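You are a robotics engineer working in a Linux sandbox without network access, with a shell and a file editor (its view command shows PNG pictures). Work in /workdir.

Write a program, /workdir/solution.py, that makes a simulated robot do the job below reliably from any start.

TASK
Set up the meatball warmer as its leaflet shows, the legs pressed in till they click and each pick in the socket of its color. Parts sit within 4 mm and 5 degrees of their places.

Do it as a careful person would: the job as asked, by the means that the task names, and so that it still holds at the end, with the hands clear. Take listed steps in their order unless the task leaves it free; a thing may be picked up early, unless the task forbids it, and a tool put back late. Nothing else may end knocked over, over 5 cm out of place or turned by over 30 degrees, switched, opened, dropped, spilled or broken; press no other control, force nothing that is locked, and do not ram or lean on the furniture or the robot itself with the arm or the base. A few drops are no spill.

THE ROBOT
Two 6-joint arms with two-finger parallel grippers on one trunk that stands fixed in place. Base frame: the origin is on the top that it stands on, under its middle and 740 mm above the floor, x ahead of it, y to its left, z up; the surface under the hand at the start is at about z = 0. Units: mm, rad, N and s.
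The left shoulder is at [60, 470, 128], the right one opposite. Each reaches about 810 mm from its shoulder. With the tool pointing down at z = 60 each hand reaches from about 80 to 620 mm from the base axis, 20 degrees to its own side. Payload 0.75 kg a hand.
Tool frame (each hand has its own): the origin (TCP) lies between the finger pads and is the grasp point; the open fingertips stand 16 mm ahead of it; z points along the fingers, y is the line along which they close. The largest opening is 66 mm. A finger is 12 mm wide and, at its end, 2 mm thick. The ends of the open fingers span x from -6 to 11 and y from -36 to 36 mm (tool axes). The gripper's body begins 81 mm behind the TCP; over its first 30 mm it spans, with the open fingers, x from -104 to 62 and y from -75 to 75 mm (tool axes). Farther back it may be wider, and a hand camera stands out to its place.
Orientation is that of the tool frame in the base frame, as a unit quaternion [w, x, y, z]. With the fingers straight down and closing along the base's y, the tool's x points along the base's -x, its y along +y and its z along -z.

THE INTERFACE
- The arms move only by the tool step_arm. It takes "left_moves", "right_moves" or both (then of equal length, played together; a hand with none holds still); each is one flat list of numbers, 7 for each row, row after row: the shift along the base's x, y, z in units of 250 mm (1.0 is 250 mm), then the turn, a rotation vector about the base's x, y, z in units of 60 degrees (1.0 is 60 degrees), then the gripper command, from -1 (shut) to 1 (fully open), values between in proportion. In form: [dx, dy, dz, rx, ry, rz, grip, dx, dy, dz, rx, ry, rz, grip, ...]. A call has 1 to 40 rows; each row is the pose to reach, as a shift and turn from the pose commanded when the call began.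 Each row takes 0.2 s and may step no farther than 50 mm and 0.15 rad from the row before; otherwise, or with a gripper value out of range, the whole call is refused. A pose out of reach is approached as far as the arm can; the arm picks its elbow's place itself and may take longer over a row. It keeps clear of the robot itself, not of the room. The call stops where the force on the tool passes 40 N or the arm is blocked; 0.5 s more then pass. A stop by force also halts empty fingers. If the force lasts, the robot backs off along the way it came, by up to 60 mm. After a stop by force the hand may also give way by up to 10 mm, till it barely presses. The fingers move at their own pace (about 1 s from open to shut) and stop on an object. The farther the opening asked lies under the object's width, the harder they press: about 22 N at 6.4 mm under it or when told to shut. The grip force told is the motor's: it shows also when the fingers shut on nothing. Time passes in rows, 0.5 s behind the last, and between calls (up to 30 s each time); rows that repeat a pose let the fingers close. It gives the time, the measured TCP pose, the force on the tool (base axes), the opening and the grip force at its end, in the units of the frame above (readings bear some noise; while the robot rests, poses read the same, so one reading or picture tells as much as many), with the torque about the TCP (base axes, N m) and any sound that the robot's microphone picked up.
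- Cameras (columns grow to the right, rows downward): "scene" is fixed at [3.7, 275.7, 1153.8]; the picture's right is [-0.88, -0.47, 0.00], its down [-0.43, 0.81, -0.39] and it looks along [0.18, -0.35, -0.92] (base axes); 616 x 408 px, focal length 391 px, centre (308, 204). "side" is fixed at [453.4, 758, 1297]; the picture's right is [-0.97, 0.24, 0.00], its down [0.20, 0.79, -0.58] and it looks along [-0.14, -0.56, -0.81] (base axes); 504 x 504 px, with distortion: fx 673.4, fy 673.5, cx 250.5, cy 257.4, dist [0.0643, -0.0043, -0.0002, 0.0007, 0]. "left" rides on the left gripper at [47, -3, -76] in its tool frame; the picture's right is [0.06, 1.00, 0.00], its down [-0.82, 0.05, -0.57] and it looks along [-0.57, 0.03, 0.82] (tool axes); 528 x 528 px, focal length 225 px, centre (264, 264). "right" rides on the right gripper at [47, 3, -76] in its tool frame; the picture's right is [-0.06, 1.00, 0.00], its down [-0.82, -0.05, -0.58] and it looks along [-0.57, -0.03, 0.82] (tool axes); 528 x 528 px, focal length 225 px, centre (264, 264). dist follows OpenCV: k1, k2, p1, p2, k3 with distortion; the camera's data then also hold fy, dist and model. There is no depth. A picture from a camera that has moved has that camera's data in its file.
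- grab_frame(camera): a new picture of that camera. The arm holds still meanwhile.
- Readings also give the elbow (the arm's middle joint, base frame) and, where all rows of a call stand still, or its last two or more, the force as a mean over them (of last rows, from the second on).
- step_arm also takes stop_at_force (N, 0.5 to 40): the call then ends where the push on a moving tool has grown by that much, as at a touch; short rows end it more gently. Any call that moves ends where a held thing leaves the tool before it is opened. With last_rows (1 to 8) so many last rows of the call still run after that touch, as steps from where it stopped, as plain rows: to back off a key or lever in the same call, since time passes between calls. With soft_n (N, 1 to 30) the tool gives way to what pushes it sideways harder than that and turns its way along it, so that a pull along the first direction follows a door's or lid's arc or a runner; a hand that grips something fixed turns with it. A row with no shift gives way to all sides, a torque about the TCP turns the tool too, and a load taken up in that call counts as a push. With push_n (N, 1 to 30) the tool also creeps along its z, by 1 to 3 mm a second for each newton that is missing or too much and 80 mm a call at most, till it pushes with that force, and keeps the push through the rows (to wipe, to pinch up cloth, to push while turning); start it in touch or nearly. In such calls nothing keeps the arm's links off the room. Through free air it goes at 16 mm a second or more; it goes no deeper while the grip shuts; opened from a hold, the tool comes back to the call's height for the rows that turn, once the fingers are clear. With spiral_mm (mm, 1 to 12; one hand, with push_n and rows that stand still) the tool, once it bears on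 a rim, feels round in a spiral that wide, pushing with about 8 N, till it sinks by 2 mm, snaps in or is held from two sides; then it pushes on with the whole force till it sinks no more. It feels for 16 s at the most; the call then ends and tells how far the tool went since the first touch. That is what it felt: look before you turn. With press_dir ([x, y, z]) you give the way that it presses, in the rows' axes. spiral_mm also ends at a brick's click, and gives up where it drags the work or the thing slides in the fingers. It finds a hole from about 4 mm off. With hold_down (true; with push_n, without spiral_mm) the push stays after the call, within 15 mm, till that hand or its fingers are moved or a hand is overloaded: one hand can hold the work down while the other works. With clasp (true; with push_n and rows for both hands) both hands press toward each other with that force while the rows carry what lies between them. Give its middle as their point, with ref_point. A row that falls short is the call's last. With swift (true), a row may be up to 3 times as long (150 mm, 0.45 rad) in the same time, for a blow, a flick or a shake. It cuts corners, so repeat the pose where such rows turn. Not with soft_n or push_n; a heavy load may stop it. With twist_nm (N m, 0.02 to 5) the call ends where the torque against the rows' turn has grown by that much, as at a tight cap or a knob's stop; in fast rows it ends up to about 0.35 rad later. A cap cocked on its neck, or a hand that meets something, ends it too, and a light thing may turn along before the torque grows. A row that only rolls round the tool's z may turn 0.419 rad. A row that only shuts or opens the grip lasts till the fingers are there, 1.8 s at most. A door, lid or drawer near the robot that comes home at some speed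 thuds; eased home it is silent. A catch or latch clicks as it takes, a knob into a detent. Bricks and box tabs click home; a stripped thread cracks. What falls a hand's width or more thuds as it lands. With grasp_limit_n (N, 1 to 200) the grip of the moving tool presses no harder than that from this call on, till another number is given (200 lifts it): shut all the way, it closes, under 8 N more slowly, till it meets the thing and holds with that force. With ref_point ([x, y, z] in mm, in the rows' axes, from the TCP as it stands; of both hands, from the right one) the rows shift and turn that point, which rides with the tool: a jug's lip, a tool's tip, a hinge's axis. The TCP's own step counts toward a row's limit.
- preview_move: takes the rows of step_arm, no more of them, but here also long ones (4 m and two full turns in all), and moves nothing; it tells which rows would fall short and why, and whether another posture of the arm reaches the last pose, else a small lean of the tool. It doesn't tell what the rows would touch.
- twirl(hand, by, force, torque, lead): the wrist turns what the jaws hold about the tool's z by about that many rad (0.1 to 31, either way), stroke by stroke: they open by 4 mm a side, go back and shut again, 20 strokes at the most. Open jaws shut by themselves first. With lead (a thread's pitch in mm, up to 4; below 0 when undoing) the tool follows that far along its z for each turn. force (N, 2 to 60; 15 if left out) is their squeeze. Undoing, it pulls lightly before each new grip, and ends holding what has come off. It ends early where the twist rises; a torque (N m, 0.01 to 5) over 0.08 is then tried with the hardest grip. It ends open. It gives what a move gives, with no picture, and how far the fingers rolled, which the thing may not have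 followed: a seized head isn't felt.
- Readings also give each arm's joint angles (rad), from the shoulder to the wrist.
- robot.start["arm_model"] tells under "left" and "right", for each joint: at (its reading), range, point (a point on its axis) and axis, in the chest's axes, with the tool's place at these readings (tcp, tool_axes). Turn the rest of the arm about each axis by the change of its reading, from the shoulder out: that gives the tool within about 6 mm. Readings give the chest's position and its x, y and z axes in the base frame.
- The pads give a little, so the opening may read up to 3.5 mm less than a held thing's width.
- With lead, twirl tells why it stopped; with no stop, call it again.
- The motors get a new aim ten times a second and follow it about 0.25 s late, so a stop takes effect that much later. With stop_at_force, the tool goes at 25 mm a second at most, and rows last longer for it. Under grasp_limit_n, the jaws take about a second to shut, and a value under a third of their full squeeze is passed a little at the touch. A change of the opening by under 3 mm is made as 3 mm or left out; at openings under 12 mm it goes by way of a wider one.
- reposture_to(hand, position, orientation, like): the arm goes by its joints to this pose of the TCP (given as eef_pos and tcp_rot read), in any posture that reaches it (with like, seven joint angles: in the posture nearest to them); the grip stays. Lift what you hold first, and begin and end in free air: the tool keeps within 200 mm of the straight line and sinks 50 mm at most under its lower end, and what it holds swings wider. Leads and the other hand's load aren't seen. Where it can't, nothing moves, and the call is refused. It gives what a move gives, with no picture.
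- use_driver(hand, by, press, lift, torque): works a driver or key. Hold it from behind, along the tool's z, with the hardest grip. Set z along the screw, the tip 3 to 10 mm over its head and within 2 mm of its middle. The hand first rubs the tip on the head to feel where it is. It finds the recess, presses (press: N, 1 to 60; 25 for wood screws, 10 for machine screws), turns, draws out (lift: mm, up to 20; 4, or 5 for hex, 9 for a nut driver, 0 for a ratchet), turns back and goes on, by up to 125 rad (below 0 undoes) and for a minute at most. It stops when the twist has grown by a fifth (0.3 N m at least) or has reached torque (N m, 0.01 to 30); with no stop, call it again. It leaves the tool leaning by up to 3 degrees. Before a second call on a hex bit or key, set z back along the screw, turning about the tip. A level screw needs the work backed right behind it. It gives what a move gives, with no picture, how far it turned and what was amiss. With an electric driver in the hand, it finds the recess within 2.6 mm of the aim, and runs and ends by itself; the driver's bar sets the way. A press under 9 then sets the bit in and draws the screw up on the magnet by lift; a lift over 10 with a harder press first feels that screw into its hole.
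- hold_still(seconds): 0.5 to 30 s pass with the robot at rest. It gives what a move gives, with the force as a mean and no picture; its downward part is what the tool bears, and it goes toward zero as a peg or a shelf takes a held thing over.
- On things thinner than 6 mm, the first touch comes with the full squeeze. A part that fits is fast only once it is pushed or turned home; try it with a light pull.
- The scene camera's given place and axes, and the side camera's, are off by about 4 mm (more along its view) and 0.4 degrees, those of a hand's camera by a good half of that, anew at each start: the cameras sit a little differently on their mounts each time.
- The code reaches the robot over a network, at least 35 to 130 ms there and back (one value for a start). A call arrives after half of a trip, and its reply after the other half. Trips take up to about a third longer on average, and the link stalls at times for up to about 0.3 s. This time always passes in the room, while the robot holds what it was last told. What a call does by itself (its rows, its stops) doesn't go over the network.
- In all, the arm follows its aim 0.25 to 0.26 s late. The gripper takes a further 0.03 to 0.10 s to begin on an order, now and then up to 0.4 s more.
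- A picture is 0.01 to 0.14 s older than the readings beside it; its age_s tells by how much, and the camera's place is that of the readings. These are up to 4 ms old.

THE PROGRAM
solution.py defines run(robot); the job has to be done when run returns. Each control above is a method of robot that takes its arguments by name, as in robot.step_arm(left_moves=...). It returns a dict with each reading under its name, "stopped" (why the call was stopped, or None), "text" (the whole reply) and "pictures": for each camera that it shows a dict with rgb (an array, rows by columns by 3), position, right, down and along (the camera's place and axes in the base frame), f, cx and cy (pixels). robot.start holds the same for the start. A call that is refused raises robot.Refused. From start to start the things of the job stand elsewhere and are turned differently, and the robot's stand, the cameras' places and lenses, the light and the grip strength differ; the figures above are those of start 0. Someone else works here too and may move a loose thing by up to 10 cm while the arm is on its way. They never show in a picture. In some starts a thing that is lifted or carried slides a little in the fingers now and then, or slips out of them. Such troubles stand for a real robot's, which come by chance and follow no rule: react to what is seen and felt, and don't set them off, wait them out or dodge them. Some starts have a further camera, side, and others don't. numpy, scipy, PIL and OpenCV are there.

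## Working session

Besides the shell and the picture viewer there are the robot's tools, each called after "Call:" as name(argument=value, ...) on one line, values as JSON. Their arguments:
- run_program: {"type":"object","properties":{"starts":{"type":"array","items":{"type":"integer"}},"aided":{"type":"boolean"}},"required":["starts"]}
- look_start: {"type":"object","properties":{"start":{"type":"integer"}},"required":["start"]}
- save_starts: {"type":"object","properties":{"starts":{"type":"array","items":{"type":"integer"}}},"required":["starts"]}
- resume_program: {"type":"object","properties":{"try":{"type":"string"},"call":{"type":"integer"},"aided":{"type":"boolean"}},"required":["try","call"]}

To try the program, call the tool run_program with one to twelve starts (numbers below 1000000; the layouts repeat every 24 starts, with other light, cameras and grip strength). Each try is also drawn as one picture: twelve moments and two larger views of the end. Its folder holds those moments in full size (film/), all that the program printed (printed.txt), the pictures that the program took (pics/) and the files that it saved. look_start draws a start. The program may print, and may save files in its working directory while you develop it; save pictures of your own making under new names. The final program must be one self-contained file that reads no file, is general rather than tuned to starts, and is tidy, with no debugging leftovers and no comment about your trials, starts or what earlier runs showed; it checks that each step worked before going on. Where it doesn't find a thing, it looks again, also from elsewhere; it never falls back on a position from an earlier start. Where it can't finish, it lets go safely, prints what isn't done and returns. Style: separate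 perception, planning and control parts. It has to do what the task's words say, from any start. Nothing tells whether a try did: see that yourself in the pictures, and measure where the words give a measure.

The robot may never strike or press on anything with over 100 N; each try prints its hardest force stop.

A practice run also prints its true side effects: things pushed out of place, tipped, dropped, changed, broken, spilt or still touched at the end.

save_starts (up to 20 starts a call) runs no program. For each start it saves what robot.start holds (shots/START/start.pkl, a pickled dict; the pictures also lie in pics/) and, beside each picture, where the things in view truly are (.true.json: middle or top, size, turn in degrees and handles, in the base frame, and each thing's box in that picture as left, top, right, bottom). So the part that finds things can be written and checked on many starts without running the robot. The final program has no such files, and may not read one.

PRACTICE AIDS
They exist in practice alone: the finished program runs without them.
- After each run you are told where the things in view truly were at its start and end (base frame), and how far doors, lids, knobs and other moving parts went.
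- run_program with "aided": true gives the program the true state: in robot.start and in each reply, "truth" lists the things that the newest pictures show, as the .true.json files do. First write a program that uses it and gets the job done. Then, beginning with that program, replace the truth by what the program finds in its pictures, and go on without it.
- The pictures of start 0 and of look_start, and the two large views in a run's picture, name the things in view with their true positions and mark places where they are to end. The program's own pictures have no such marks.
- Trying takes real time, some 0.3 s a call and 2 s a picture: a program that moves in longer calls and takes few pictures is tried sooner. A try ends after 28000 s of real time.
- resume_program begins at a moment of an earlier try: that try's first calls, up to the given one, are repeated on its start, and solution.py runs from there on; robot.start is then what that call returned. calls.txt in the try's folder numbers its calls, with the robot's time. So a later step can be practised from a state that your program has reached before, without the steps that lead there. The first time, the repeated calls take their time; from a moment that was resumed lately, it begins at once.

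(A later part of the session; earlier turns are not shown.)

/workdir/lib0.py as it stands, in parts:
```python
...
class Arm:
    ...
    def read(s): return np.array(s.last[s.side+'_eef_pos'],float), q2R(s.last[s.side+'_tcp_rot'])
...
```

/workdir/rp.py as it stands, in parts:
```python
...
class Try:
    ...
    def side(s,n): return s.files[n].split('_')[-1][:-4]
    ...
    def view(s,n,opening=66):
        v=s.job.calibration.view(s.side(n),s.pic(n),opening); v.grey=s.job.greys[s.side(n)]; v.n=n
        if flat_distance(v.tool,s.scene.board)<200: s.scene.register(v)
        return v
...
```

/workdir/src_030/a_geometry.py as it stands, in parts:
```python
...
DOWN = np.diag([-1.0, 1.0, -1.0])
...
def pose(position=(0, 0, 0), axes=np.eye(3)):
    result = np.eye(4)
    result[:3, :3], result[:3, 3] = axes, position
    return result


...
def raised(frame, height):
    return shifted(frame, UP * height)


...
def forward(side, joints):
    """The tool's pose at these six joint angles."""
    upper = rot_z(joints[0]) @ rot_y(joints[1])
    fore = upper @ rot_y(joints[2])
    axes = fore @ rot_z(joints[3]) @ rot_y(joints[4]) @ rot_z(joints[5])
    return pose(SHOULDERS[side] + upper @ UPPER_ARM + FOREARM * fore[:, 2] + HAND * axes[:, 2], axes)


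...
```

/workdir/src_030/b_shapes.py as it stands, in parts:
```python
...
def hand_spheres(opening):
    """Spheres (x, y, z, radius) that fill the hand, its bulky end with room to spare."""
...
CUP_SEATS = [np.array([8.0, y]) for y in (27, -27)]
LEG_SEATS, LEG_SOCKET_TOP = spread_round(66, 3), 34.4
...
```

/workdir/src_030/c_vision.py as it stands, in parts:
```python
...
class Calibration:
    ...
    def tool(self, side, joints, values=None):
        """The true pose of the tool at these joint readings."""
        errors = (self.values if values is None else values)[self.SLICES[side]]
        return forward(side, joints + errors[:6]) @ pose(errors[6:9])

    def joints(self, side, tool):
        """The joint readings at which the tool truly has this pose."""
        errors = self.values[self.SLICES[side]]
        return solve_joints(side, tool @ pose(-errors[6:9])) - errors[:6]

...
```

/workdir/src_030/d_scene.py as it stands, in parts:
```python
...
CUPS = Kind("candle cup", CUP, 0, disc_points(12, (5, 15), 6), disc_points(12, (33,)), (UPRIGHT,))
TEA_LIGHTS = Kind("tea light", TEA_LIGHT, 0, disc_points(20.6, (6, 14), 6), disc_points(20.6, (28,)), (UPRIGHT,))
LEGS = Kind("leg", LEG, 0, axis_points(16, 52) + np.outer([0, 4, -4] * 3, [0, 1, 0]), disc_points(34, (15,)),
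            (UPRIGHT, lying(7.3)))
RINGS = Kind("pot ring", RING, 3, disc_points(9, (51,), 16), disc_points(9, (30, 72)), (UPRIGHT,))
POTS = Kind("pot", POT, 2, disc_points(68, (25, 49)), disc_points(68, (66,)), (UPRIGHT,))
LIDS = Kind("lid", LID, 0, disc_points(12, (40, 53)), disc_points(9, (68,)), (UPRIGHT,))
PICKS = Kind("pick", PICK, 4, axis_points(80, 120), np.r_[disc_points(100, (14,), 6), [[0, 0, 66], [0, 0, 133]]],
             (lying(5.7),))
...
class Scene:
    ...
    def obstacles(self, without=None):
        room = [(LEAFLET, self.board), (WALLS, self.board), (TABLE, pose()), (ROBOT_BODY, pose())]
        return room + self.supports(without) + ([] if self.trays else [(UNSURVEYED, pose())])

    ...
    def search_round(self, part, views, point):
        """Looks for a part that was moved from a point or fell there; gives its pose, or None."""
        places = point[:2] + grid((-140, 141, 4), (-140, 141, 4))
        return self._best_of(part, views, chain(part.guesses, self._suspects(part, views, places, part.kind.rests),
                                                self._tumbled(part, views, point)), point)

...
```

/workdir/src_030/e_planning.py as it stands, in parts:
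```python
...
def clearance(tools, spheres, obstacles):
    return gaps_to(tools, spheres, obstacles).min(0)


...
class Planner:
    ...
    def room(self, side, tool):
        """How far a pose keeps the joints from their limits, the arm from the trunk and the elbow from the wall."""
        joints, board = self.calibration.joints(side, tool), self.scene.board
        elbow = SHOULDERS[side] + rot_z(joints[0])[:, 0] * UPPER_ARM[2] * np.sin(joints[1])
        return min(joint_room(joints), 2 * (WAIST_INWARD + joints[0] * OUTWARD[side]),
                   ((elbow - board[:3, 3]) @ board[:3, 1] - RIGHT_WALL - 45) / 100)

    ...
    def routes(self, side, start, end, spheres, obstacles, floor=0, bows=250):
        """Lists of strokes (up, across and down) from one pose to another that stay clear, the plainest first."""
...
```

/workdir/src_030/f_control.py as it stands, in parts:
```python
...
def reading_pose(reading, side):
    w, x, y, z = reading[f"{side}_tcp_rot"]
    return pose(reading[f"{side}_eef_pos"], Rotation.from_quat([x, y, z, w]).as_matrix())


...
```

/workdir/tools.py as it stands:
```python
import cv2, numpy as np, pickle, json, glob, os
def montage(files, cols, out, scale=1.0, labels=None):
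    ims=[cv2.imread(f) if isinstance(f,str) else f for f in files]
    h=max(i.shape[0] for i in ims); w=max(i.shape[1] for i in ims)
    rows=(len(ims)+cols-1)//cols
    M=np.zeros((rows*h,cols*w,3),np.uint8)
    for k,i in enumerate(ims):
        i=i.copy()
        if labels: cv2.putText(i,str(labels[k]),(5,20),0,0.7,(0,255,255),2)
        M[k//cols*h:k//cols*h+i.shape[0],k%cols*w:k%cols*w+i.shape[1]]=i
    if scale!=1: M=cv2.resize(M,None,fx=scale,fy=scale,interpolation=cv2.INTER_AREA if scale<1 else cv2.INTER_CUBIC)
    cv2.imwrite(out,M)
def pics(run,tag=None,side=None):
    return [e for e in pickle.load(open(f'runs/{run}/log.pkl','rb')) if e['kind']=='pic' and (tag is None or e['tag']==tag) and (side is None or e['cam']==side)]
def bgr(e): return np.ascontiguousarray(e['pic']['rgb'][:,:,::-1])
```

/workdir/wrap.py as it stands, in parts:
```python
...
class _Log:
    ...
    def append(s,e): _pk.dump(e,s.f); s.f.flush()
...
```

View /workdir/tmp/m.png

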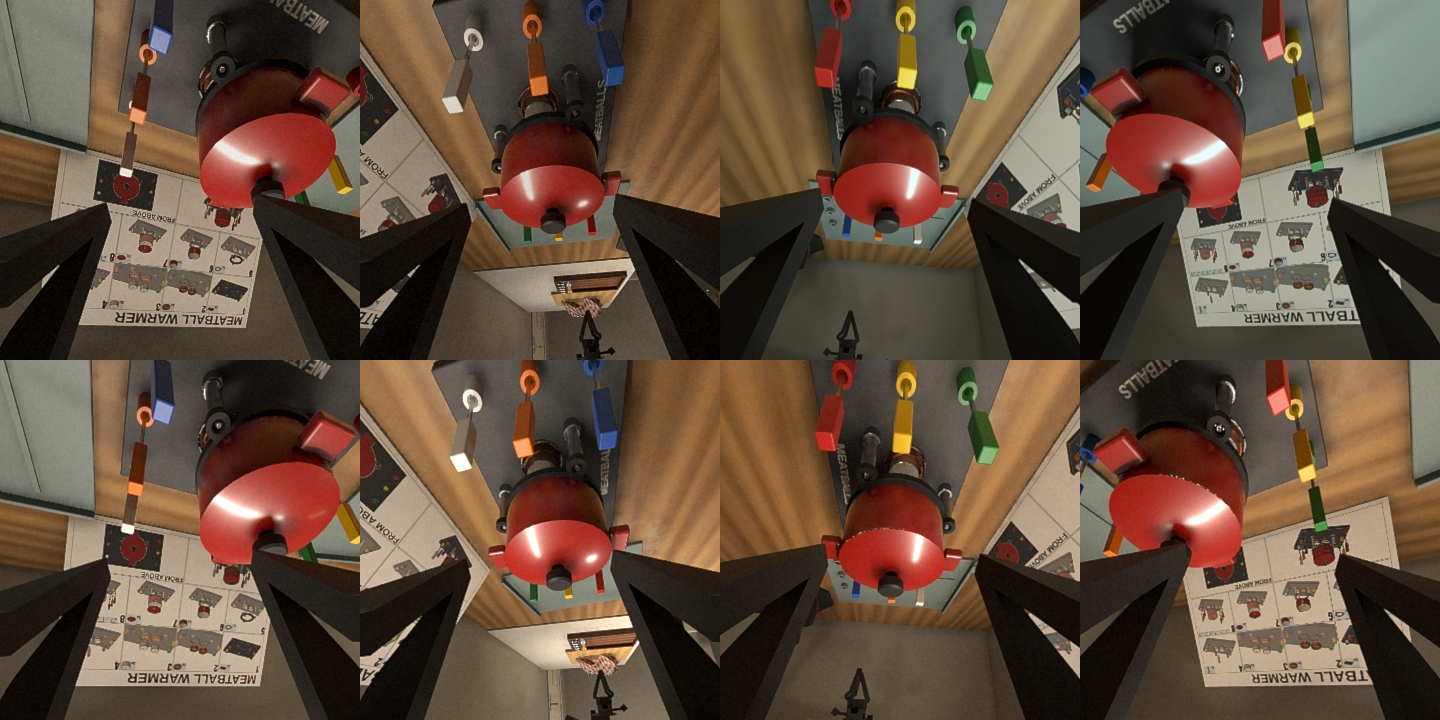

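Call:
run_program(starts=[4016,4017,4018,4019,4020,4021,4022,4023], aided=false)

```text
start 4016: the program ran to its end; ended at 1595 s after 1018 calls; force stops 0; side effects: none; picture: runs/032_start4016/film.png
truly, at the start (base frame, mm): candle cup middle [144.0, -249.0, 7.0], turned 62.0 degrees; tea light middle [374.0, -423.0, 21.0], turned 163.0 degrees; candle cup middle [303.0, -405.0, 17.0], turned 91.0 degrees; tea light middle [479.0, -422.0, 21.0], turned -116.0 degrees; pot ring middle [250.0, 434.0, 15.0], turned -20.0 degrees; small pot middle [419.0, 351.0, 45.0], turned -93.0 degrees; pot lid middle [295.0, 257.0, 31.0], turned 87.0 degrees; green pick middle [265.0, -288.0, 16.0], turned -99.0 degrees; white pick middle [305.0, -287.0, 16.0], turned -99.0 degrees; red pick middle [345.0, -286.0, 16.0], turned -99.0 degrees; orange pick middle [385.0, -285.0, 16.0], turned -99.0 degrees; blue pick middle [425.0, -284.0, 16.0], turned -99.0 degrees; yellow pick middle [465.0, -283.0, 16.0], turned -99.0 degrees; leg middle [209.0, -222.0, 46.0], turned 91.0 degrees; leg middle [210.0, -277.0, 46.0], turned 91.0 degrees; leg middle [212.0, -332.0, 46.0], turned 91.0 degrees
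truly, at the end (base frame, mm): candle cup middle [342.0, 28.0, 28.0], turned -7.0 degrees; tea light middle [342.0, -25.0, 36.0], turned -141.0 degrees; candle cup middle [342.0, -26.0, 28.0], turned 132.0 degrees; tea light middle [342.0, 27.0, 36.0], turned -69.0 degrees; pot ring middle [330.0, 7.0, 90.0], turned 30.0 degrees; small pot middle [335.0, -1.0, 122.0], turned 178.0 degrees; pot lid middle [334.0, -1.0, 170.0], turned 144.0 degrees; green pick middle [390.0, 113.0, 83.0], turned 90.0 degrees; white pick middle [388.0, -117.0, 83.0], turned -92.0 degrees; red pick middle [281.0, 114.0, 84.0], turned 91.0 degrees; orange pick middle [336.0, -117.0, 83.0], turned -90.0 degrees; blue pick middle [279.0, -117.0, 84.0], turned -90.0 degrees; yellow pick middle [335.0, 113.0, 83.0], turned 91.0 degrees; leg middle [301.0, 57.0, 58.0], turned 106.0 degrees; leg middle [301.0, -57.0, 58.0], turned 25.0 degrees; leg middle [400.0, 0.0, 58.0], turned 29.0 degrees
Trying again, as the candle cup has been moved.
The warmer is set up.

start 4017: the program ran to its end; ended at 1441 s after 969 calls; force stops 0; side effects: none; picture: runs/032_start4017/film.png
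truly, at the start (base frame, mm): candle cup middle [213.0, -486.0, 15.0], turned -163.0 degrees; tea light middle [384.0, -440.0, 21.0], turned 90.0 degrees; candle cup middle [309.0, -440.0, 17.0], turned 90.0 degrees; tea light middle [456.0, -440.0, 21.0], turned 90.0 degrees; pot ring middle [252.0, 383.0, 14.0], turned -80.0 degrees; small pot middle [434.0, 280.0, 45.0], turned -90.0 degrees; pot lid middle [314.0, 180.0, 31.0], turned 90.0 degrees; green pick middle [274.0, -322.0, 16.0], turned -103.0 degrees; white pick middle [314.0, -322.0, 16.0], turned -103.0 degrees; red pick middle [354.0, -322.0, 16.0], turned -103.0 degrees; orange pick middle [394.0, -322.0, 16.0], turned -103.0 degrees; blue pick middle [434.0, -322.0, 16.0], turned -103.0 degrees; yellow pick middle [474.0, -322.0, 16.0], turned -103.0 degrees; leg middle [219.0, -255.0, 46.0], turned 90.0 degrees; leg middle [219.0, -310.0, 46.0], turned 90.0 degrees; leg middle [219.0, -365.0, 46.0], turned 90.0 degrees
truly, at the end (base frame, mm): candle cup middle [341.0, -77.0, 28.0], turned 57.0 degrees; tea light middle [341.0, -77.0, 36.0], turned 145.0 degrees; candle cup middle [342.0, -22.0, 28.0], turned -165.0 degrees; tea light middle [342.0, -23.0, 36.0], turned 152.0 degrees; pot ring middle [330.0, -58.0, 90.0], turned 150.0 degrees; small pot middle [335.0, -50.0, 122.0], turned 179.0 degrees; pot lid middle [335.0, -50.0, 170.0], turned 162.0 degrees; green pick middle [389.0, 68.0, 83.0], turned 90.0 degrees; white pick middle [390.0, -162.0, 83.0], turned -93.0 degrees; red pick middle [281.0, 64.0, 83.0], turned 90.0 degrees; orange pick middle [334.0, -162.0, 83.0], turned -90.0 degrees; blue pick middle [277.0, -166.0, 83.0], turned -91.0 degrees; yellow pick middle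 [336.0, 64.0, 84.0], turned 90.0 degrees; leg middle [400.0, -50.0, 58.0], turned 79.0 degrees; leg middle [301.0, 7.0, 58.0], turned 113.0 degrees; leg middle [301.0, -107.0, 58.0], turned 119.0 degrees
The warmer is set up.

start 4018: the program ran to its end; ended at 1614 s after 1052 calls; force stops 0; side effects: none; picture: runs/032_start4018/film.png
truly, at the start (base frame, mm): candle cup middle [141.0, -317.0, 7.0], turned -138.0 degrees; tea light middle [384.0, -440.0, 21.0], turned 90.0 degrees; candle cup middle [309.0, -440.0, 17.0], turned 90.0 degrees; tea light middle [479.0, -439.0, 21.0], turned 21.0 degrees; pot ring middle [256.0, 369.0, 15.0], turned -159.0 degrees; small pot middle [434.0, 280.0, 45.0], turned -90.0 degrees; pot lid middle [314.0, 180.0, 31.0], turned 90.0 degrees; green pick middle [274.0, -322.0, 16.0], turned -101.0 degrees; white pick middle [314.0, -322.0, 16.0], turned -101.0 degrees; red pick middle [354.0, -322.0, 16.0], turned -101.0 degrees; orange pick middle [394.0, -322.0, 16.0], turned -101.0 degrees; blue pick middle [434.0, -322.0, 16.0], turned -101.0 degrees; yellow pick middle [474.0, -322.0, 16.0], turned -101.0 degrees; leg middle [219.0, -255.0, 46.0], turned 90.0 degrees; leg middle [219.0, -310.0, 46.0], turned 90.0 degrees; leg middle [219.0, -365.0, 46.0], turned 90.0 degrees
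truly, at the end (base frame, mm): candle cup middle [342.0, -23.0, 28.0], turned -47.0 degrees; tea light middle [342.0, -77.0, 36.0], turned 152.0 degrees; candle cup middle [343.0, -77.0, 28.0], turned 147.0 degrees; tea light middle [342.0, -23.0, 36.0], turned 73.0 degrees; pot ring middle [343.0, -50.0, 90.0], turned -90.0 degrees; small pot middle [334.0, -51.0, 122.0], turned 178.0 degrees; pot lid middle [334.0, -51.0, 170.0], turned 155.0 degrees; green pick middle [391.0, 64.0, 84.0], turned 90.0 degrees; white pick middle [387.0, -167.0, 83.0], turned -90.0 degrees; red pick middle [282.0, 65.0, 83.0], turned 90.0 degrees; orange pick middle [332.0, -163.0, 83.0], turned -91.0 degrees; blue pick middle [279.0, -166.0, 84.0], turned -91.0 degrees; yellow pick middle [335.0, 63.0, 84.0], turned 90.0 degrees; leg middle [301.0, -107.0, 58.0], turned 94.0 degrees; leg middle [301.0, 7.0, 58.0], turned 138.0 degrees; leg middle [400.0, -50.0, 58.0], turned 102.0 degrees
Trying again, as the pot has been moved.
The warmer is set up.

start 4019: the program ran to its end; ended at 1531 s after 976 calls; force stops 0; side effects: none; picture: runs/032_start4019/film.png
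truly, at the start (base frame, mm): candle cup middle [121.0, -242.0, 7.0], turned -57.0 degrees; tea light middle [387.0, -482.0, 21.0], turned 89.0 degrees; candle cup middle [298.0, -458.0, 17.0], turned -72.0 degrees; tea light middle [442.0, -447.0, 21.0], turned 90.0 degrees; pot ring middle [248.0, 355.0, 15.0], turned -116.0 degrees; small pot middle [449.0, 362.0, 45.0], turned -111.0 degrees; pot lid middle [314.0, 180.0, 31.0], turned 90.0 degrees; green pick middle [259.0, -330.0, 16.0], turned -100.0 degrees; white pick middle [299.0, -330.0, 16.0], turned -100.0 degrees; red pick middle [339.0, -330.0, 16.0], turned -100.0 degrees; orange pick middle [379.0, -330.0, 16.0], turned -100.0 degrees; blue pick middle [419.0, -329.0, 16.0], turned -100.0 degrees; yellow pick middle [459.0, -329.0, 16.0], turned -100.0 degrees; leg middle [204.0, -263.0, 46.0], turned 90.0 degrees; leg middle [204.0, -318.0, 46.0], turned 90.0 degrees; leg middle [204.0, -373.0, 46.0], turned 90.0 degrees
truly, at the end (base frame, mm): candle cup middle [343.0, -22.0, 28.0], turned -86.0 degrees; tea light middle [343.0, -77.0, 36.0], turned 169.0 degrees; candle cup middle [343.0, -76.0, 28.0], turned -15.0 degrees; tea light middle [342.0, -22.0, 36.0], turned 140.0 degrees; pot ring middle [343.0, -50.0, 90.0], turned -90.0 degrees; small pot middle [336.0, -50.0, 122.0], turned -179.0 degrees; pot lid middle [335.0, -50.0, 170.0], turned 135.0 degrees; green pick middle [388.0, 66.0, 84.0], turned 89.0 degrees; white pick middle [390.0, -167.0, 83.0], turned -90.0 degrees; red pick middle [281.0, 67.0, 83.0], turned 89.0 degrees; orange pick middle [334.0, -168.0, 83.0], turned -90.0 degrees; blue pick middle [277.0, -167.0, 83.0], turned -90.0 degrees; yellow pick middle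 [336.0, 67.0, 83.0], turned 89.0 degrees; leg middle [301.0, 7.0, 58.0], turned 137.0 degrees; leg middle [400.0, -50.0, 58.0], turned 77.0 degrees; leg middle [301.0, -107.0, 58.0], turned 125.0 degrees
The warmer is set up.

start 4020: the program ran to its end; ended at 1563 s after 1010 calls; force stops 0; side effects: none; picture: runs/032_start4020/film.png
truly, at the start (base frame, mm): candle cup middle [157.0, -243.0, 12.0], turned -107.0 degrees; tea light middle [377.0, -437.0, 21.0], turned 90.0 degrees; candle cup middle [302.0, -480.0, 16.0], turned -168.0 degrees; tea light middle [468.0, -474.0, 21.0], turned -109.0 degrees; pot ring middle [264.0, 362.0, 15.0], turned -176.0 degrees; small pot middle [429.0, 290.0, 45.0], turned -93.0 degrees; pot lid middle [304.0, 196.0, 31.0], turned 87.0 degrees; green pick middle [268.0, -319.0, 16.0], turned -104.0 degrees; white pick middle [308.0, -319.0, 16.0], turned -104.0 degrees; red pick middle [348.0, -320.0, 16.0], turned -104.0 degrees; orange pick middle [388.0, -320.0, 16.0], turned -104.0 degrees; blue pick middle [428.0, -320.0, 16.0], turned -104.0 degrees; yellow pick middle [468.0, -321.0, 16.0], turned -104.0 degrees; leg middle [213.0, -251.0, 46.0], turned 90.0 degrees; leg middle [213.0, -306.0, 46.0], turned 90.0 degrees; leg middle [212.0, -361.0, 46.0], turned 90.0 degrees
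truly, at the end (base frame, mm): candle cup middle [343.0, -77.0, 28.0], turned 135.0 degrees; tea light middle [343.0, -21.0, 36.0], turned -179.0 degrees; candle cup middle [342.0, -22.0, 28.0], turned -15.0 degrees; tea light middle [342.0, -76.0, 36.0], turned -43.0 degrees; pot ring middle [341.0, -49.0, 90.0], turned -90.0 degrees; small pot middle [334.0, -49.0, 122.0], turned 179.0 degrees; pot lid middle [334.0, -50.0, 170.0], turned 153.0 degrees; green pick middle [388.0, 67.0, 83.0], turned 89.0 degrees; white pick middle [390.0, -163.0, 83.0], turned -90.0 degrees; red pick middle [281.0, 64.0, 83.0], turned 90.0 degrees; orange pick middle [334.0, -168.0, 83.0], turned -91.0 degrees; blue pick middle [281.0, -165.0, 84.0], turned -91.0 degrees; yellow pick middle [334.0, 64.0, 84.0], turned 89.0 degrees; leg middle [301.0, 7.0, 58.0], turned 134.0 degrees; leg middle [301.0, -107.0, 58.0], turned 117.0 degrees; leg middle [400.0, -50.0, 58.0], turned 56.0 degrees
The warmer is set up.

start 4021: the program ran to its end; ended at 1683 s after 1043 calls; force stops 0; side effects: none; picture: runs/032_start4021/film.png
truly, at the start (base frame, mm): candle cup middle [139.0, -268.0, 7.0], turned -39.0 degrees; tea light middle [402.0, -424.0, 21.0], turned -168.0 degrees; candle cup middle [309.0, -440.0, 17.0], turned 90.0 degrees; tea light middle [463.0, -430.0, 21.0], turned 122.0 degrees; pot ring middle [163.0, 291.0, 12.0], turned 82.0 degrees; small pot middle [368.0, 391.0, 43.0], turned -97.0 degrees; pot lid middle [314.0, 180.0, 31.0], turned 90.0 degrees; green pick middle [274.0, -322.0, 16.0], turned -101.0 degrees; white pick middle [314.0, -322.0, 16.0], turned -101.0 degrees; red pick middle [354.0, -322.0, 16.0], turned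 -101.0 degrees; orange pick middle [394.0, -322.0, 16.0], turned -101.0 degrees; blue pick middle [434.0, -322.0, 16.0], turned -101.0 degrees; yellow pick middle [474.0, -322.0, 16.0], turned -101.0 degrees; leg middle [219.0, -255.0, 46.0], turned 90.0 degrees; leg middle [219.0, -310.0, 46.0], turned 90.0 degrees; leg middle [219.0, -365.0, 46.0], turned 90.0 degrees
truly, at the end (base frame, mm): candle cup middle [343.0, -22.0, 28.0], turned -30.0 degrees; tea light middle [342.0, -75.0, 36.0], turned -99.0 degrees; candle cup middle [342.0, -76.0, 28.0], turned 146.0 degrees; tea light middle [343.0, -21.0, 36.0], turned -150.0 degrees; pot ring middle [342.0, -49.0, 90.0], turned -90.0 degrees; small pot middle [333.0, -49.0, 122.0], turned -179.0 degrees; pot lid middle [334.0, -49.0, 170.0], turned 154.0 degrees; green pick middle [388.0, 65.0, 84.0], turned 90.0 degrees; white pick middle [388.0, -167.0, 83.0], turned -91.0 degrees; red pick middle [281.0, 66.0, 84.0], turned 91.0 degrees; orange pick middle [336.0, -165.0, 84.0], turned -92.0 degrees; blue pick middle [280.0, -166.0, 84.0], turned -92.0 degrees; yellow pick middle [336.0, 63.0, 83.0], turned 90.0 degrees; leg middle [301.0, 7.0, 58.0], turned 135.0 degrees; leg middle [400.0, -50.0, 58.0], turned 75.0 degrees; leg middle [301.0, -107.0, 58.0], turned 120.0 degrees
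Trying again, as the left arm finds no way.
Trying again, as the left arm finds no way.
Trying again, as the left arm finds no way.
Trying again, as the left arm finds no way.
Trying again, as the left arm finds no way.
Trying again, as the left arm finds no way.
Trying again, as the left arm finds no way.
Trying again, as the left arm finds no way.
Trying again, as the left arm finds no way.
Trying again, as the left arm finds no way.
Trying again, as the left arm finds no way.
Trying again, as the left arm finds no way.
Trying again, as the left arm finds no way.
Trying again, as the left arm finds no way.
Trying again, as the left arm finds no way.
Trying again, as the left arm finds no way.
Trying again, as the left arm finds no way.
Trying again, as the left arm finds no way.
Trying again, as the left arm finds no way.
Trying again, as the left arm finds no way.
Trying again, as the left arm finds no way.
Trying again, as the left arm finds no way.
Trying again, as the left arm finds no way.
Trying again, as the left arm finds no way.
Trying again, as the left arm finds no way.
Trying again, as the left arm finds no way.
Trying again, as the left arm finds no way.
Trying again, as the left arm finds no way.
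Trying again, as the left arm finds no way.
Trying again, as the left arm finds no way.
Trying again, as the left arm finds no way.
Trying again, as the left arm finds no way.
Trying again, as the left arm finds no way.
Trying again, as the left arm finds no way.
Trying again, as the left arm finds no way.
Trying again, as the left arm finds no way.
Trying again, as the left arm finds no way.
Trying again, as the left arm finds no way.
Trying again, as the left arm finds no way.
Trying again, as the left arm finds no way.
Trying again, as the left arm finds no way.
Trying again, as the left arm finds no way.
Trying again, as the left arm finds no way.
Trying again, as the left arm finds no way.
Trying again, as the left arm finds no way.
Trying again, as the left arm finds no way.
Trying again, as the left arm finds no way.
Trying again, as the left arm finds no way.
Trying again, as the left arm finds no way.
Trying again, as the left arm finds no way.
The warmer is set up.

start 4022: the program ran to its end; ended at 1552 s after 999 calls; force stops 0; side effects: none; picture: runs/032_start4022/film.png
truly, at the start (base frame, mm): candle cup middle [188.0, -524.0, 17.0], turned -151.0 degrees; tea light middle [373.0, -523.0, 21.0], turned -95.0 degrees; candle cup middle [302.0, -532.0, 16.0], turned 91.0 degrees; tea light middle [430.0, -527.0, 21.0], turned 171.0 degrees; pot ring middle [209.0, 287.0, 15.0], turned 15.0 degrees; small pot middle [393.0, 276.0, 45.0], turned -76.0 degrees; pot lid middle [301.0, 150.0, 31.0], turned 104.0 degrees; green pick middle [268.0, -370.0, 16.0], turned -105.0 degrees; white pick middle [308.0, -370.0, 16.0], turned -105.0 degrees; red pick middle [348.0, -371.0, 16.0], turned -105.0 degrees; orange pick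 middle [388.0, -372.0, 16.0], turned -105.0 degrees; blue pick middle [428.0, -373.0, 16.0], turned -105.0 degrees; yellow pick middle [468.0, -373.0, 16.0], turned -105.0 degrees; leg middle [214.0, -301.0, 46.0], turned 89.0 degrees; leg middle [213.0, -356.0, 46.0], turned 89.0 degrees; leg middle [212.0, -411.0, 46.0], turned 89.0 degrees
truly, at the end (base frame, mm): candle cup middle [341.0, -73.0, 28.0], turned -15.0 degrees; tea light middle [342.0, -73.0, 36.0], turned 11.0 degrees; candle cup middle [342.0, -126.0, 28.0], turned -148.0 degrees; tea light middle [342.0, -125.0, 36.0], turned -120.0 degrees; pot ring middle [331.0, -94.0, 90.0], turned 30.0 degrees; small pot middle [335.0, -100.0, 122.0], turned 178.0 degrees; pot lid middle [335.0, -101.0, 170.0], turned 152.0 degrees; green pick middle [391.0, 17.0, 83.0], turned 90.0 degrees; white pick middle [389.0, -214.0, 84.0], turned -90.0 degrees; red pick middle [281.0, 16.0, 84.0], turned 92.0 degrees; orange pick middle [333.0, -217.0, 83.0], turned -90.0 degrees; blue pick middle [279.0, -218.0, 83.0], turned -90.0 degrees; yellow pick middle [336.0, 13.0, 83.0], turned 90.0 degrees; leg middle [301.0, -43.0, 58.0], turned 92.0 degrees; leg middle [400.0, -100.0, 58.0], turned 59.0 degrees; leg middle [301.0, -157.0, 58.0], turned -171.0 degrees
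Trying again, as the right arm was stopped (stopped in row 5 (right hand): the held thing left the tool; the commanded pose is now the measured one).
The warmer is set up.

start 4023: the program ran to its end; ended at 1553 s after 1037 calls; force stops 0; side effects: none; picture: runs/032_start4023/film.png
truly, at the start (base frame, mm): candle cup middle [135.0, -274.0, 7.0], turned 41.0 degrees; tea light middle [402.0, -486.0, 18.0], turned 85.0 degrees; candle cup middle [327.0, -454.0, 17.0], turned -63.0 degrees; tea light middle [473.0, -463.0, 21.0], turned 20.0 degrees; pot ring middle [180.0, 339.0, 13.0], turned 1.0 degrees; small pot middle [419.0, 272.0, 45.0], turned -89.0 degrees; pot lid middle [300.0, 171.0, 31.0], turned 91.0 degrees; green pick middle [274.0, -322.0, 16.0], turned -100.0 degrees; white pick middle [314.0, -322.0, 16.0], turned -100.0 degrees; red pick middle [354.0, -322.0, 16.0], turned -100.0 degrees; orange pick middle [394.0, -322.0, 16.0], turned -100.0 degrees; blue pick middle [434.0, -322.0, 16.0], turned -100.0 degrees; yellow pick middle [474.0, -322.0, 16.0], turned -100.0 degrees; leg middle [219.0, -255.0, 46.0], turned 90.0 degrees; leg middle [219.0, -310.0, 46.0], turned 90.0 degrees; leg middle [219.0, -365.0, 46.0], turned 90.0 degrees
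truly, at the end (base frame, mm): candle cup middle [342.0, -22.0, 28.0], turned 16.0 degrees; tea light middle [341.0, -76.0, 36.0], turned 80.0 degrees; candle cup middle [341.0, -77.0, 28.0], turned -13.0 degrees; tea light middle [342.0, -23.0, 36.0], turned 75.0 degrees; pot ring middle [330.0, -57.0, 90.0], turned 150.0 degrees; small pot middle [334.0, -51.0, 122.0], turned 179.0 degrees; pot lid middle [334.0, -50.0, 170.0], turned 155.0 degrees; green pick middle [391.0, 67.0, 83.0], turned 89.0 degrees; white pick middle [392.0, -165.0, 83.0], turned -90.0 degrees; red pick middle [281.0, 64.0, 83.0], turned 89.0 degrees; orange pick middle [336.0, -167.0, 83.0], turned -90.0 degrees; blue pick middle [279.0, -168.0, 83.0], turned -91.0 degrees; yellow pick middle [336.0, 64.0, 84.0], turned 89.0 degrees; leg middle [301.0, 7.0, 58.0], turned 149.0 degrees; leg middle [301.0, -107.0, 58.0], turned 103.0 degrees; leg middle [400.0, -50.0, 58.0], turned 58.0 degrees
The warmer is set up.
```

```bash
cd /workdir; cat rp.py; awk '{print $4}' runs/032_start4021/calls.txt | uniq -c | awk '$1>4' | head; awk 'NR>1{if($2-p>25) print NR, p, $2, $4} {p=$2}' runs/032_start4021/calls.txt | head -20
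```

```text
"""offline replay of a plain (non-dev) try from its saved pictures"""
import glob,pickle,sys,time,json,os
exec(''.join(open(f).read() for f in sorted(glob.glob('/workdir/src/[a-z]_*.py'))))
from tools import montage
np.set_printoptions(suppress=True,linewidth=200,precision=2)
def draw(v,items,scale=2,crop=None,gamma=1):
    im=cv2.resize((255*(np.clip(v.tone**2-8,0,255)[:,:,::-1]/255.)**gamma).astype(np.uint8),None,fx=scale,fy=scale,interpolation=cv2.INTER_CUBIC); allp=[]
    for k,(sh,fr) in enumerate(items):
        S,px,n=v.outline(sh,fr); ok=v.sees(apply(fr,S[:,:3])); allp.append(px)
        for u,o in zip((px+.5)*scale-.5,ok):
            if o: cv2.circle(im,(int(round(u[0])),int(round(u[1]))),1,[(0,255,0),(255,0,255),(255,255,0)][k%3],-1)
    if crop:
        c=np.clip((allp[0].min(0)+allp[0].max(0))/2*scale,crop//2,np.array(im.shape[1::-1])-crop//2).astype(int); im=im[c[1]-crop//2:c[1]+crop//2,c[0]-crop//2:c[0]+crop//2]
    return im
class Rob:
    class Refused(Exception): pass
    def preview_move(s,**k): return dict(text='every row is in reach')
class Try:
    def __init__(s,name):
        s.dir='/workdir/runs/'+name.replace('s','_start'); start=int(name.split('s')[1])
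        s.files={int(os.path.basename(f).split('_')[0]):f for f in glob.glob(s.dir+'/pics/*.png') if '/000_' not in f}
        s.order=sorted(s.files); rob=Rob()
        rob.start=pickle.load(open(f'/workdir/shots/{start%24}/start.pkl','rb')); s.job=j=Job(rob); c=j.calibration
        for side in SIDES:
            if os.path.exists(f'/workdir/shots/{start}/start.pkl'):
                st=pickle.load(open(f'/workdir/shots/{start}/start.pkl','rb')); c.said_mounts[side]=c.mounts[side]=inverse(reading_pose(st,side))@camera_pose(st['pictures'][side])
        s.scene=j.scene; cache=f'/workdir/tmp/cal_{name}.pkl'
        runs=[]
        for n in s.order[1:]:
            if not runs or s.side(runs[-1][-1])!=s.side(n): runs.append([])
            runs[-1].append(n)
        s.board_pics=dict(left=runs[0],right=runs[1]); s.survey=dict(left=runs[2],right=runs[3][:7])
        if os.path.exists(cache): d=pickle.load(open(cache,'rb')); c.__dict__.update(d['cal']); j.greys=d['greys']; s.scene.trays=d['trays']; return
        c.expect_board(find_board(View(s.pic(s.order[0]))).frame)
        for side in SIDES:
            P=[s.pic(n) for n in s.board_pics[side]]
            c.fit_mount(side,P,[camera_pose(p)@inverse(c.said_mounts[side]) for p in P])
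            for p in P: c.learn(c.view(side,p,66))
            j.greys[side]=board_grey([c.view(side,p,66) for p in P],c.board())
        s.scene.trays=[find_tray([s.view(n) for n in s.survey[side]],c.board(),OUTWARD[side]).frame for side in SIDES]
        pickle.dump(dict(cal=c.__dict__,greys=j.greys,trays=s.scene.trays),open(cache,'wb'))
    def side(s,n): return s.files[n].split('_')[-1][:-4]
    def pic(s,n):
        p=json.load(open(s.files[n][:-4]+'.json')); p['rgb']=cv2.imread(s.files[n])[:,:,::-1]; return p
    def view(s,n,opening=66):
        v=s.job.calibration.view(s.side(n),s.pic(n),opening); v.grey=s.job.greys[s.side(n)]; v.n=n
        if flat_distance(v.tool,s.scene.board)<200: s.scene.register(v)
        return v
    def prepare(s):
        V={side:[s.view(n) for n in s.survey[side]] for side in SIDES}
        for part in s.scene.parts:
            part.frame=None
        for part in s.scene.parts:
            part.frame=s.scene.search(part,V['left' if part.kind in (POTS,LIDS,RINGS) else 'right'],part.kind.rests[:1])
        return V
def hsv(c):
    h=cv2.cvtColor(np.asarray(c,np.float32).reshape(1,-1,3),cv2.COLOR_RGB2HSV)[0]; h[:,0]=(h[:,0]+40)%360-40; return h
      9 step_arm
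      9 step_arm
      8 step_arm
      8 step_arm
      8 step_arm
     11 step_arm
      8 step_arm
     10 step_arm
      8 step_arm
      9 step_arm
94 108.1 138.2 preview_move
590 884.0 914.7 step_arm
725 1131.7 1162.4 step_arm
745 1187.5 1218.8 step_arm
```

View /workdir/runs/032_start4021/film.png

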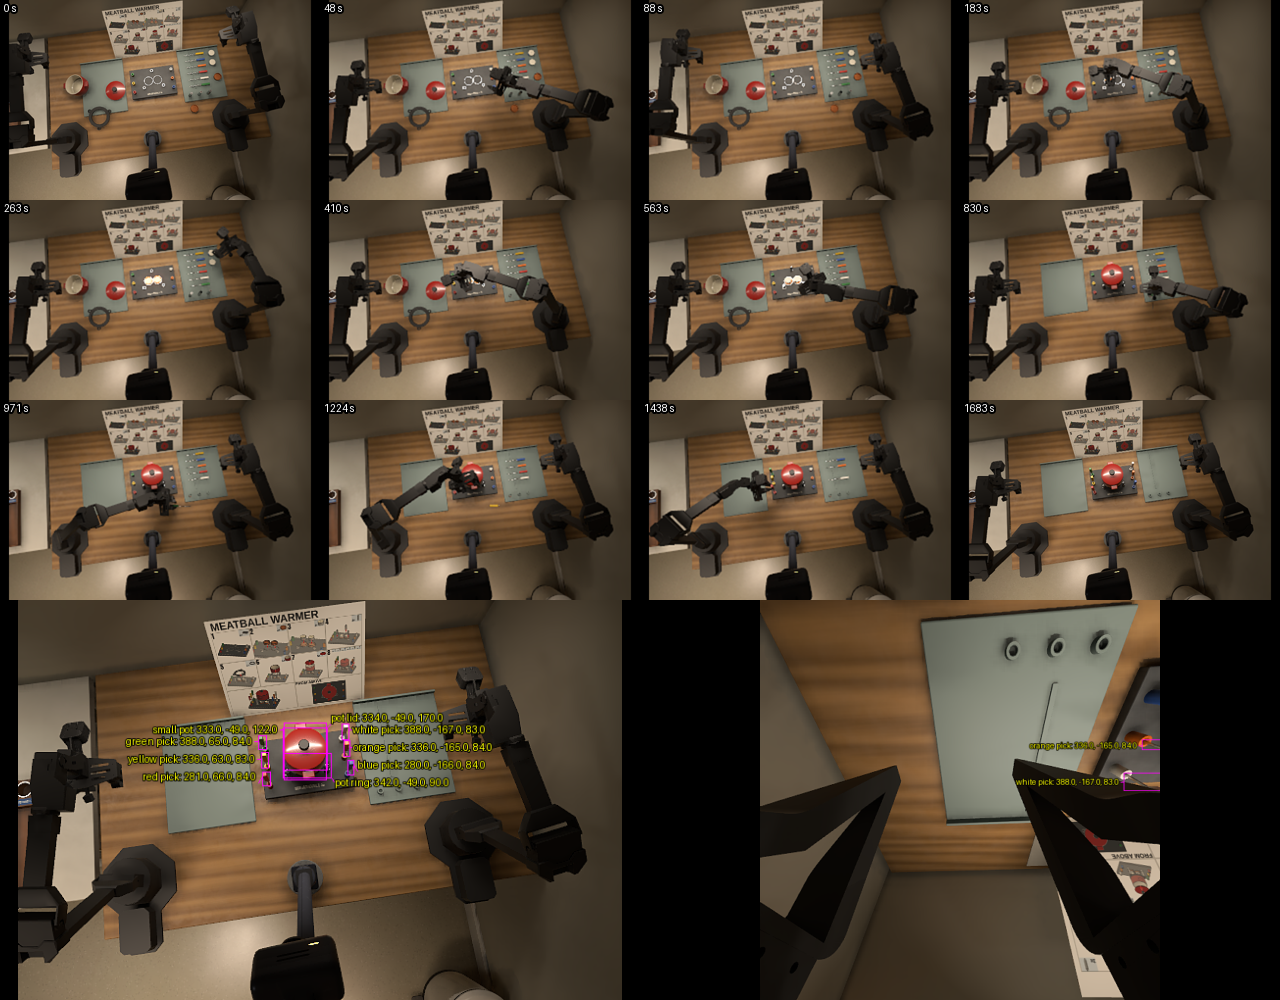

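```bash
cd /workdir; sed -n 712,752p runs/032_start4021/calls.txt | tr '\n' ';'; echo; cat > tmp/a8.py <<'E'
import sys; sys.path.insert(0,'/workdir')
from rp import *
T=Try('032s4021'); j=T.job
for n in T.order:
    if 690<n<760:
        v=T.view(n); s=T.side(n); q=j.calibration.joints(s,v.tool); print(n,s,v.tool[:3,3],v.tool[:3,2],q,round(j.planner.room(s,v.tool),2))
E
python3 tmp/a8.py
```

```text
712 1115.2 s step_arm;713 1115.4 s preview_move;714 1122.7 s step_arm;715 1122.8 s grab_frame;716 1124.5 s step_arm;717 1125.5 s step_arm;718 1126.5 s step_arm;719 1127.2 s step_arm;720 1128.2 s step_arm;721 1128.9 s step_arm;722 1129.9 s step_arm;723 1131.6 s step_arm;724 1131.7 s grab_frame;725 1162.4 s step_arm;726 1166.0 s preview_move;727 1167.3 s step_arm;728 1167.5 s grab_frame;729 1171.6 s preview_move;730 1173.0 s step_arm;731 1173.0 s grab_frame;732 1174.6 s step_arm;733 1175.5 s step_arm;734 1176.3 s step_arm;735 1177.0 s step_arm;736 1177.8 s step_arm;737 1178.5 s step_arm;738 1179.3 s step_arm;739 1180.3 s step_arm;740 1181.4 s step_arm;741 1182.4 s step_arm;742 1183.2 s step_arm;743 1184.1 s step_arm;744 1187.5 s step_arm;745 1218.8 s step_arm;746 1219.0 s preview_move;747 1224.0 s step_arm;748 1228.7 s step_arm;749 1228.8 s grab_frame;750 1229.4 s preview_move;751 1232.9 s step_arm;752 1233.0 s grab_frame;
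693 left [388.71  74.8  165.4 ] [-0.01 -0.78 -0.62] [-0.59  0.24  1.72 -1.1   0.88  1.56] 0.63
712 left [382.4  103.8  207.17] [ 0.08 -0.49 -0.87] [-0.68  0.16  1.52 -0.46  1.1   0.84] 0.85
716 left [351.14  80.17 205.64] [ 0.47 -0.17 -0.86] [-1.03  0.16  1.53  0.3   1.09 -0.79] 0.57
721 right [ 435.75 -319.47  134.67] [ 0.48 -0.09 -0.87] [ 0.53 -0.04  2.02 -0.42  0.81  1.06] 0.56
724 right [ 455.09 -354.43  136.91] [ 0.32  0.39 -0.86] [ 0.09 -0.01  1.99  0.54  0.83 -0.97] 0.58
727 right [ 473.52 -351.89   57.93] [-0.01 -0.01 -1.  ] [0.27 0.35 1.66 0.03 1.13 1.91] 0.8
736 right [ 472.2  -353.41   42.61] [-0.01  0.   -1.  ] [0.26 0.37 1.7  0.05 1.08 1.9 ] 0.78
741 right [ 175.32 -159.07   81.3 ] [ 0.03 -0.01 -1.  ] [ 1.21  0.03  2.05  0.01  1.06 -0.06] 0.2
744 right [ 172.78 -157.13   40.15] [ 0.03 -0.   -1.  ] [ 1.23  0.1   2.12 -0.    0.91 -0.05] 0.18
```

```bash
cd /workdir; grep -n grab_frame runs/032_start4021/calls.txt | cut -d: -f1 > tmp/gf.txt; cat > tmp/a8.py <<'E'
import sys; sys.path.insert(0,'/workdir')
from rp import *
T=Try('032s4021'); j=T.job; G=[int(x) for x in open('tmp/gf.txt')]; print(len(G),len(T.order))
for g,n in zip(G,T.order):
    if 690<g<775:
        v=T.view(n); s=T.side(n); q=j.calibration.joints(s,v.tool); print(g,n,s,v.tool[:3,3],v.tool[:3,2],q,round(j.planner.room(s,v.tool),2))
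E
python3 tmp/a8.py; grep -n "WAIST_INWARD\|def joint_room" -A1 src/a_geometry.py | head -20
```

```text
187 187
691 744 right [ 172.78 -157.13   40.15] [ 0.03 -0.   -1.  ] [ 1.23  0.1   2.12 -0.    0.91 -0.05] 0.18
707 760 right [ 165.74 -195.04  134.51] [ 0.21  0.17 -0.96] [ 1.29 -0.31  2.24 -0.15  0.99  0.78] 0.04
710 763 right [ 179.45 -225.67  127.64] [-0.07  0.5  -0.87] [ 0.8  -0.45  2.45  0.58  0.87 -1.14] 0.55
715 768 left [ 172.51 -148.86   36.61] [-0.13 -0.68 -0.72] [-1.25  0.68  1.37 -0.81  0.52 -2.11] 0.12
724 777 left [ 172.73 -146.28   30.16] [-0.12 -0.67 -0.73] [-1.26  0.69  1.38 -0.81  0.5  -2.11] 0.12
728 782 left [ 171.9  -147.87   81.37] [-0.13 -0.68 -0.72] [-1.26  0.61  1.34 -0.71  0.59 -2.23] 0.12
731 785 left [ 172.34 -146.86   46.56] [-0.13 -0.69 -0.71] [-1.25  0.66  1.39 -0.83  0.51 -2.09] 0.12
749 804 left [332.5   85.93 276.32] [ 0.01 -0.48 -0.88] [-0.78  0.12  1.33 -0.42  1.34  0.76] 0.76
752 807 left [281.57  58.42 269.14] [ 0.45 -0.23 -0.86] [-1.19  0.09  1.4   0.29  1.29 -0.75] 0.26
757 812 right [ 281.12 -153.61  264.12] [ 0.46  0.18 -0.87] [ 1.12 -0.18  1.74 -0.33  1.21  0.89] 0.39
760 815 right [ 331.39 -185.24  267.74] [ 0.08  0.5  -0.87] [ 0.61 -0.15  1.69  0.43  1.23 -0.79] 0.87
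763 818 right [ 190.75 -170.26  132.99] [ 0.    0.01 -1.  ] [ 1.14 -0.07  1.97  0.04  1.22  0.54] 0.35
766 821 right [ 180.81 -223.1   130.5 ] [-0.08  0.5  -0.86] [ 0.8  -0.44  2.43  0.58  0.87 -1.14] 0.57
771 826 left [ 171.27 -147.87   37.55] [-0.11 -0.6  -0.79] [-1.27  0.7   1.28 -0.56  0.63 -2.37] 0.08
130:WAIST_INWARD = 1.315
131-
--
154:def joint_room(joints):
155-    """How far the joints are from the nearest of their limits; below zero, beyond one."""
```

```bash
cd /workdir; cat > tmp/c4021.py <<'E'
import sys; sys.path.insert(0,'/workdir')
from rp import *
T=Try('032s4021'); j=T.job; sc=j.scene; B=sc.board
P={}
for p in sc.parts: P.setdefault(p.kind,[]).append(p)
for p,s in zip(P[CUPS],CUP_SEATS): p.frame=B@pose([*s,21])
for p,s in zip(P[TEA_LIGHTS],CUP_SEATS): p.frame=B@pose([*s,25.3])
for p,s in zip(P[LEGS],LEG_SEATS): p.frame=B@pose([*s,22.3])
P[RINGS][0].frame=B@pose([0,0,84.8]); P[POTS][0].frame=B@pose([0,0,86.4]); P[LIDS][0].frame=B@pose([0,0,148.4])
N={str(p):p for p in P[PICKS]}; N['green pick'].frame=B@pose([55,115,21.7]); y=N['yellow pick']
V=[T.view(760),T.view(763)]; y.frame=sc.search_round(y,V,np.array([175,-170,6.]))
def put_arm(side,tool):
    q=j.calibration.joints(side,tool); f=forward(side,q); x,yy,z,w=Rotation.from_matrix(f[:3,:3]).as_quat()
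    a=j.arms[side]; a.reading=dict(a.reading,**{side+'_eef_pos':f[:3,3],side+'_tcp_rot':[w,x,yy,z]})
put_arm('right',pose([290,-440,230],DOWN)); held=T.view(777,10.7).tool; hover=T.view(768).tool
PARK=[pose([x,440,z],DOWN) for x,z in ((290,230),(330,270))]
E
cat > tmp/a9.py <<'E'
exec(open('/workdir/tmp/c4021.py').read())
print(y.centre,y.frame[:3,2]); O=j.planner.obstacles('left'); S=hand_spheres(23)
for dz in (0,10,15,20,25,30,45):
    s=raised(hover,dz); t=time.time()
    print(dz,s[:3,3],round(j.planner.room('left',s),2),clearance([s],S,O),[len(list(islice(j.planner.routes('left',s,e,S,O,110),9))) for e in PARK],round(time.time()-t,1))
s=raised(hover,15)
print([ (int(h),round(j.planner.room('left',raised(s,h)),2),round(float(clearance([raised(s,h)],S,O)[0]),1)) for h in range(0,320,30)])
E
python3 tmp/a9.py
```

```text
[ 168.95 -188.19    5.7 ] [ 0.18  0.98 -0.  ]
0 [ 172.51 -148.86   36.61] 0.12 [12.91] [9, 9] 1.2
10 [ 172.51 -148.86   46.61] 0.12 [17.75] [9, 9] 0.8
15 [ 172.51 -148.86   51.61] 0.12 [15.] [9, 9] 0.8
20 [ 172.51 -148.86   56.61] 0.12 [11.84] [9, 9] 0.8
25 [ 172.51 -148.86   61.61] 0.12 [9.13] [9, 9] 0.7
30 [ 172.51 -148.86   66.61] 0.12 [7.] [9, 9] 0.6
45 [ 172.51 -148.86   81.61] 0.12 [4.91] [9, 9] 0.2
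[(0, np.float64(0.12), 15.0), (30, np.float64(0.12), 4.9), (60, np.float64(0.12), 14.1), (90, np.float64(0.12), 33.1), (120, np.float64(0.12), 40.0), (150, np.float64(0.12), 40.0), (180, np.float64(0.12), 40.0), (210, np.float64(0.12), 40.0), (240, np.float64(0.12), 40.0), (270, np.float64(-0.21), 40.0), (300, np.float64(-0.25), 40.0)]
```

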